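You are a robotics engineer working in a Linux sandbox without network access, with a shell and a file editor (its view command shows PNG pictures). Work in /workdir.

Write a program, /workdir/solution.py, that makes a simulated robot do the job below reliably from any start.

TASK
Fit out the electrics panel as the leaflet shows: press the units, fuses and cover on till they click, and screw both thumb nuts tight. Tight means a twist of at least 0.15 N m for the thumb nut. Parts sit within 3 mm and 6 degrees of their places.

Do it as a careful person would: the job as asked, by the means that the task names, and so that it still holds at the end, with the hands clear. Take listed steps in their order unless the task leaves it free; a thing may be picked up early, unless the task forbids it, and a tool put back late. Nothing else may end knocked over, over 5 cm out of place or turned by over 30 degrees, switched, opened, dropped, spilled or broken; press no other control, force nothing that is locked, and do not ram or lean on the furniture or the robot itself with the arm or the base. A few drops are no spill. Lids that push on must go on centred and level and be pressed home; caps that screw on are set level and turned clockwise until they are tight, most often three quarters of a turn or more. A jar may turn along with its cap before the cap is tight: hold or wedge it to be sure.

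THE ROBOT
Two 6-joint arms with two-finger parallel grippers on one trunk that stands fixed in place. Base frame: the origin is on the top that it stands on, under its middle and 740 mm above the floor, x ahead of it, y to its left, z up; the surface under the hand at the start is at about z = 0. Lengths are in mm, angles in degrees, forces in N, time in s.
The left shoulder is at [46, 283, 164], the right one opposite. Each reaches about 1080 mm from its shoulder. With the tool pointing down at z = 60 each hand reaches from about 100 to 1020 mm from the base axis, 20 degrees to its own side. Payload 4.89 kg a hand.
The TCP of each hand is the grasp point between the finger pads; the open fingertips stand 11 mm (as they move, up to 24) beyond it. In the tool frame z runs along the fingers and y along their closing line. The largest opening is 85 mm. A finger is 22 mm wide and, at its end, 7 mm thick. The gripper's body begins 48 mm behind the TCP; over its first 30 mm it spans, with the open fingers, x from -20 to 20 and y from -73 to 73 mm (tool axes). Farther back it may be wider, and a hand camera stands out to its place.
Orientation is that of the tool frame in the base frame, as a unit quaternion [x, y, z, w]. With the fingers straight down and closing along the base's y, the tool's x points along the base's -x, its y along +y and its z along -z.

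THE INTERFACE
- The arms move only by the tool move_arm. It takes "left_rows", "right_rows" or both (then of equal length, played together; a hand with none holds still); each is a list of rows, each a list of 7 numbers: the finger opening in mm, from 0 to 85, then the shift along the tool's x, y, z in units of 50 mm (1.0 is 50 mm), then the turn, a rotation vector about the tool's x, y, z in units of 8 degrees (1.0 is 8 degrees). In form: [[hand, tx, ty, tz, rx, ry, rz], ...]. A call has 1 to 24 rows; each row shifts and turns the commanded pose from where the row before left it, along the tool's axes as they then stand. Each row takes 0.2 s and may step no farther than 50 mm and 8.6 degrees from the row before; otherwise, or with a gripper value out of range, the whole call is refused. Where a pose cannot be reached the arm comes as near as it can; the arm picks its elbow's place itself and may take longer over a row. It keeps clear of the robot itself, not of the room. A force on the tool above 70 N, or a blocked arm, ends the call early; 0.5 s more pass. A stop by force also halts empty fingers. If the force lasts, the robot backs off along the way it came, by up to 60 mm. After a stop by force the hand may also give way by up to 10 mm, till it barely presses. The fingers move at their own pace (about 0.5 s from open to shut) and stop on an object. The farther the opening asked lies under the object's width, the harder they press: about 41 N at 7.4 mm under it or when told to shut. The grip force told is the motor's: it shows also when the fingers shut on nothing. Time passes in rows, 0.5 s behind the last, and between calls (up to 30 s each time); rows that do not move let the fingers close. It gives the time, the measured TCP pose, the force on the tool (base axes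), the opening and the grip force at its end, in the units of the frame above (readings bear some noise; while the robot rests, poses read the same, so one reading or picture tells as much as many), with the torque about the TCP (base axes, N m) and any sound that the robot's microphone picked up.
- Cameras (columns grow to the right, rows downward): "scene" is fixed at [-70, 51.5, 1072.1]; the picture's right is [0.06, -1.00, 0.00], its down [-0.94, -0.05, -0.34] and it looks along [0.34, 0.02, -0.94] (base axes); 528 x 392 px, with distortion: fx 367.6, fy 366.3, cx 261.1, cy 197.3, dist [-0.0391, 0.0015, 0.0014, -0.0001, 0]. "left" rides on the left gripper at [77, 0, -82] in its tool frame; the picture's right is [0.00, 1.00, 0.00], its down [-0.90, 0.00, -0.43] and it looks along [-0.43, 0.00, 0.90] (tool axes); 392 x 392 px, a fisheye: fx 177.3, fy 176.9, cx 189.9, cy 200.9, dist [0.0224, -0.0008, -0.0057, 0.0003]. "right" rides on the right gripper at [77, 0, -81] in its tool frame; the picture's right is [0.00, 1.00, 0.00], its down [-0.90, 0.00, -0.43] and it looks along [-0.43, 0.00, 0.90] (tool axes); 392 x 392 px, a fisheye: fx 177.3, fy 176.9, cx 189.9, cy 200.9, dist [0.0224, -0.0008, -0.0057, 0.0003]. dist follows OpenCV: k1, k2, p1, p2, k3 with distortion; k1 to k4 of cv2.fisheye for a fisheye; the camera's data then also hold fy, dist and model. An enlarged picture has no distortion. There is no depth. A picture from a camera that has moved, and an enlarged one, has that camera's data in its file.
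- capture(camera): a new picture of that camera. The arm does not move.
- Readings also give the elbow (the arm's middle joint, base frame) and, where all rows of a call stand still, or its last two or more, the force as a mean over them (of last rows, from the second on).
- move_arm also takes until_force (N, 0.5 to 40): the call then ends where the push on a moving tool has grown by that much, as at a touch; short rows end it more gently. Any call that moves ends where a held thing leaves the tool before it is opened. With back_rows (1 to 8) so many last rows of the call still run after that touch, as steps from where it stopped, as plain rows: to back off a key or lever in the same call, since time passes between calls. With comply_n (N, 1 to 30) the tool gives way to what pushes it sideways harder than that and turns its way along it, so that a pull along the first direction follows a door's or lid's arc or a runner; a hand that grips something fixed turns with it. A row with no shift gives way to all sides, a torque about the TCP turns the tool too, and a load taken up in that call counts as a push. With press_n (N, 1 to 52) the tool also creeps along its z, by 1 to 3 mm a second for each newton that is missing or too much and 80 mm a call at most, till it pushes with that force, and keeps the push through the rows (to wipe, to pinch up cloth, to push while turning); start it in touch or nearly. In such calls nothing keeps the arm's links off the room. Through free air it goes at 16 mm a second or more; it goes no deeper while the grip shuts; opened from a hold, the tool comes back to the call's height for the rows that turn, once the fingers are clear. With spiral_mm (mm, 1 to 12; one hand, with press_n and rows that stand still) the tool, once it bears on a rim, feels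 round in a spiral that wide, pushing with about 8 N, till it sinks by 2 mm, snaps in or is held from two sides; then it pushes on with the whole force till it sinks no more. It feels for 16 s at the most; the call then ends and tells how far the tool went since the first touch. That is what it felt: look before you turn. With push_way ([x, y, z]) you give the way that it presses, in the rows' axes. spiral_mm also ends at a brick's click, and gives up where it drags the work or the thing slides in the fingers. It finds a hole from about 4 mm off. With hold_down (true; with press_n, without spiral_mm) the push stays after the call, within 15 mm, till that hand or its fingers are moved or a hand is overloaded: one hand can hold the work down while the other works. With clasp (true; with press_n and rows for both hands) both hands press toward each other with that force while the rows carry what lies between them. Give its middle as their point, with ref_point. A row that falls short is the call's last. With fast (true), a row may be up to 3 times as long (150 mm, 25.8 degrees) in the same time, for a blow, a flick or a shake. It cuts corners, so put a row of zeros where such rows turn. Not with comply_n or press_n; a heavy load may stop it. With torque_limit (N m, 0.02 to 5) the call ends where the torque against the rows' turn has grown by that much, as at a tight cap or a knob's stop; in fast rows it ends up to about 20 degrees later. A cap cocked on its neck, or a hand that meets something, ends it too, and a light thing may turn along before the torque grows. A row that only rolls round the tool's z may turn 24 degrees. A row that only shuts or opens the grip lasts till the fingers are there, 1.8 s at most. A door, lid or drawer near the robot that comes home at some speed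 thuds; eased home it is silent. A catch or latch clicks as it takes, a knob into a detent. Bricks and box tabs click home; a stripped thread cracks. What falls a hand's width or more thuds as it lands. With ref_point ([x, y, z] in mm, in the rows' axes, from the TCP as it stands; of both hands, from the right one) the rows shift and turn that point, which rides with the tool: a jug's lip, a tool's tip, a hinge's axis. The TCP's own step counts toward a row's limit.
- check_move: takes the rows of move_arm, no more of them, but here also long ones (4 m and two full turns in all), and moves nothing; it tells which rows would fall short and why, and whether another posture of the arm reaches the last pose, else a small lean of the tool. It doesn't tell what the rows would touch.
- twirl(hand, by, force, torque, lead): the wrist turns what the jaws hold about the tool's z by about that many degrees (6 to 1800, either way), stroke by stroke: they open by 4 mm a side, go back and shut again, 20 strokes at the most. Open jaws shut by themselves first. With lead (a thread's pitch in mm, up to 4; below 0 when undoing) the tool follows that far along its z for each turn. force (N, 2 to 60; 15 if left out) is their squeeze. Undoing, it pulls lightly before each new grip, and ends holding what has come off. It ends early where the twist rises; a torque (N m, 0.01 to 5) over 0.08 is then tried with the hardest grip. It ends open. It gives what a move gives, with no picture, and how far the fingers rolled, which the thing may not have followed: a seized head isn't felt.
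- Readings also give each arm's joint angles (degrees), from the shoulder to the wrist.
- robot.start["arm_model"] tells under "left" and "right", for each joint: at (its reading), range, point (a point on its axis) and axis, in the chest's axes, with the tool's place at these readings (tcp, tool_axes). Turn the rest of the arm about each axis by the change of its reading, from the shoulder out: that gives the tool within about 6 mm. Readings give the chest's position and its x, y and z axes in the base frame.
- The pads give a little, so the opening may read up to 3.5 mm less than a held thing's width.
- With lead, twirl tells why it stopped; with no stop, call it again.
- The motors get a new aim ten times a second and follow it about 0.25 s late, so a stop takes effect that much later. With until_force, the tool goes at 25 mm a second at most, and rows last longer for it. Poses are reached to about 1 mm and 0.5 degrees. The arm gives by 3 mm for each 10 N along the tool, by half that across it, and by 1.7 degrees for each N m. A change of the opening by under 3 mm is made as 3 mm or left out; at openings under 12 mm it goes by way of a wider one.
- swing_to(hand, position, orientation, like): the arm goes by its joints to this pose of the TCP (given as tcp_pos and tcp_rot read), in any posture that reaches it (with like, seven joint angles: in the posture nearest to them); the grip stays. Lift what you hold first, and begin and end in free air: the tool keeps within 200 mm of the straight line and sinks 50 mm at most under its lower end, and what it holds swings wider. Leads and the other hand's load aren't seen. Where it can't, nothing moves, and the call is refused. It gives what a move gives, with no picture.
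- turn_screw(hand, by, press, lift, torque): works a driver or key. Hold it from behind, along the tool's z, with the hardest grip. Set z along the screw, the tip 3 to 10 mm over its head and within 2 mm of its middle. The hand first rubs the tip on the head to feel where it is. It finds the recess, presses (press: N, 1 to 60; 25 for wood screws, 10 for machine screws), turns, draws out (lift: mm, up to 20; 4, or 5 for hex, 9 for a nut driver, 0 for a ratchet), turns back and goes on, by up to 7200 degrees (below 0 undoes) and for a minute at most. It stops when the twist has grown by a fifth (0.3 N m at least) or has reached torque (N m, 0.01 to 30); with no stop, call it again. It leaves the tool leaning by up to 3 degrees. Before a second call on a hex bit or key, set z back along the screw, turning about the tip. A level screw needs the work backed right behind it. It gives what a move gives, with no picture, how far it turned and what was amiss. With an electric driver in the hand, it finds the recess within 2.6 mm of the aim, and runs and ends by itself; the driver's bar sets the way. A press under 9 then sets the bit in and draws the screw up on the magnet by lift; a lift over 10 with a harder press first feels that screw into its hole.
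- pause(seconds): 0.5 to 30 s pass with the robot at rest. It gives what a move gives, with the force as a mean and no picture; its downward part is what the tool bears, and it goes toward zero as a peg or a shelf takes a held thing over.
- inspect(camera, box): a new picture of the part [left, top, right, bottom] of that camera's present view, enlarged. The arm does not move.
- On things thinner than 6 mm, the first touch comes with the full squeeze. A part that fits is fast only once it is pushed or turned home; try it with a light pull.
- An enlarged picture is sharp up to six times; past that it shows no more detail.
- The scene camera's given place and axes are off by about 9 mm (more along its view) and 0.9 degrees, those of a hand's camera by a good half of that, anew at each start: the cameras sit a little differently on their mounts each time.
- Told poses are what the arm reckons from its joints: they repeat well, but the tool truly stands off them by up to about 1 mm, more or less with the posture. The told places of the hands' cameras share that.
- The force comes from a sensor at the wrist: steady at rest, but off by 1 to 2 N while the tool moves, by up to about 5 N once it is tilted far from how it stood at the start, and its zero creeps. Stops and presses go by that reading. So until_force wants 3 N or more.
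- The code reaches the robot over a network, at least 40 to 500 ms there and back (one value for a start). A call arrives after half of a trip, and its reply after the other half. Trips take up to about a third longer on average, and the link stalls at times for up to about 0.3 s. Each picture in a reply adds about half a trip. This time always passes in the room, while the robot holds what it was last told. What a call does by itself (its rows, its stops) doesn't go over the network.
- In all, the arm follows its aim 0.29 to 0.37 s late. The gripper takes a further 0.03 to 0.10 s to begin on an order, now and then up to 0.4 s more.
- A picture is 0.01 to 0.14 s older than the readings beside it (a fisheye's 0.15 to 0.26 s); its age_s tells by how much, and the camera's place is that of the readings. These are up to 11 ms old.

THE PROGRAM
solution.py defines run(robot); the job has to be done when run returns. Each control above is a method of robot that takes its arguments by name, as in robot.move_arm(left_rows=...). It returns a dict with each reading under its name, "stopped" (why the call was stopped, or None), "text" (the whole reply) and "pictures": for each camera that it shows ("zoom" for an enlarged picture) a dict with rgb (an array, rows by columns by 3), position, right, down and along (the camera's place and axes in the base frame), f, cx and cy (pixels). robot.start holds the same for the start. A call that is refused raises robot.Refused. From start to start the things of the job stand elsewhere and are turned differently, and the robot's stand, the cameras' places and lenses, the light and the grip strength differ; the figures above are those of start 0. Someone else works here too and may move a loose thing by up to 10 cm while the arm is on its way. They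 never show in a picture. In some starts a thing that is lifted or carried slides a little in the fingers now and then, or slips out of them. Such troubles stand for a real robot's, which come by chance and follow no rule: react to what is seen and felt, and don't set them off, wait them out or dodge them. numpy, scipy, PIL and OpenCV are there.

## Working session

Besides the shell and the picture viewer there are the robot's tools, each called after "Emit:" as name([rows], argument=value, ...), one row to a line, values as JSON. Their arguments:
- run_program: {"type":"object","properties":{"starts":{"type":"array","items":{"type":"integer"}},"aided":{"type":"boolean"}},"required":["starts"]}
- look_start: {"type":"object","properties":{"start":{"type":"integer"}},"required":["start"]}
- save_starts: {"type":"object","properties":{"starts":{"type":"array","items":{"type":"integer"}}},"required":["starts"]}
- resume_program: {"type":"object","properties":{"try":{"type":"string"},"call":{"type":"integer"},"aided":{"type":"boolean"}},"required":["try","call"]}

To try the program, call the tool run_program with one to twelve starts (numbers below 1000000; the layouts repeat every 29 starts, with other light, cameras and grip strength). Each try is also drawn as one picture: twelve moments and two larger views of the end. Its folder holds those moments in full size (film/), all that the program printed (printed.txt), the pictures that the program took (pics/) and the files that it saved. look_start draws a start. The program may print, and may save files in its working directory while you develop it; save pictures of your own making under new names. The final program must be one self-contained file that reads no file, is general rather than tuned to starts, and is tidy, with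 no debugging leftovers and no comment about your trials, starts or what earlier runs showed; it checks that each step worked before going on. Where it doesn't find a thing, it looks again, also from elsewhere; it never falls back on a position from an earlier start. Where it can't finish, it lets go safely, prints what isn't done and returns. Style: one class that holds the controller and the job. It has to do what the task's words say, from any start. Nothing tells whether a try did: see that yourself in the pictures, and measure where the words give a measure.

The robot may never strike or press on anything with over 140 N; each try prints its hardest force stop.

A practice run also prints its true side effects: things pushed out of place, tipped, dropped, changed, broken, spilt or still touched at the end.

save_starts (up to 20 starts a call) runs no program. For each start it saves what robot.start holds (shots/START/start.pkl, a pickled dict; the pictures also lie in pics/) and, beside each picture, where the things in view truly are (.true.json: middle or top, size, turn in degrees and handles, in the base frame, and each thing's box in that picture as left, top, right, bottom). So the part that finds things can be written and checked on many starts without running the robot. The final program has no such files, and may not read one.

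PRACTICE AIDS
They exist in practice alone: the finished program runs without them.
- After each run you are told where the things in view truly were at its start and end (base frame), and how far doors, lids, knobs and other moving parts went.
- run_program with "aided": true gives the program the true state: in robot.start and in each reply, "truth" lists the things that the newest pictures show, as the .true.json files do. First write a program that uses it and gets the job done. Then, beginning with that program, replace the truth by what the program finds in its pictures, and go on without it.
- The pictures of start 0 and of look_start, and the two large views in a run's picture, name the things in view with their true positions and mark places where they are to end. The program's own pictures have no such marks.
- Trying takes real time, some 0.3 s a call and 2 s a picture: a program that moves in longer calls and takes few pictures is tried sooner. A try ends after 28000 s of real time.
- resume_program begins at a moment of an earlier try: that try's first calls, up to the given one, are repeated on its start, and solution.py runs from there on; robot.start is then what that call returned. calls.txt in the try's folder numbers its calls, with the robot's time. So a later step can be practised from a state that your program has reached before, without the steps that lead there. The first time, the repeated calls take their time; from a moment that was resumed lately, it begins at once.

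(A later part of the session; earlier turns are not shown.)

View /tmp/a.png

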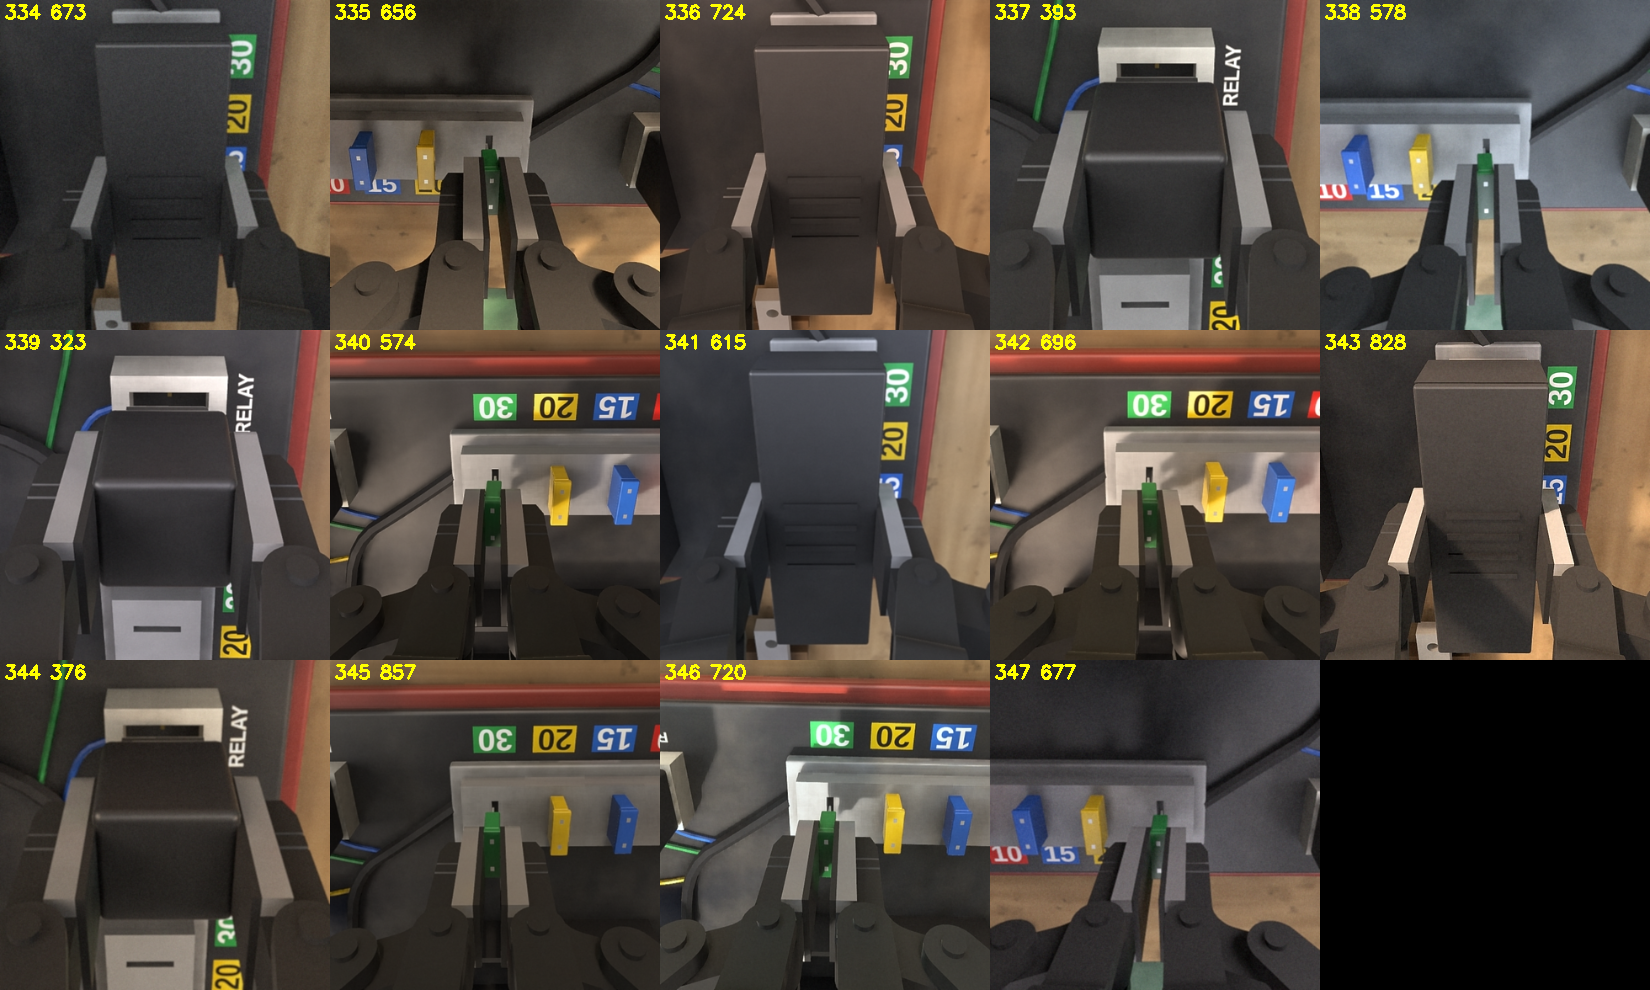

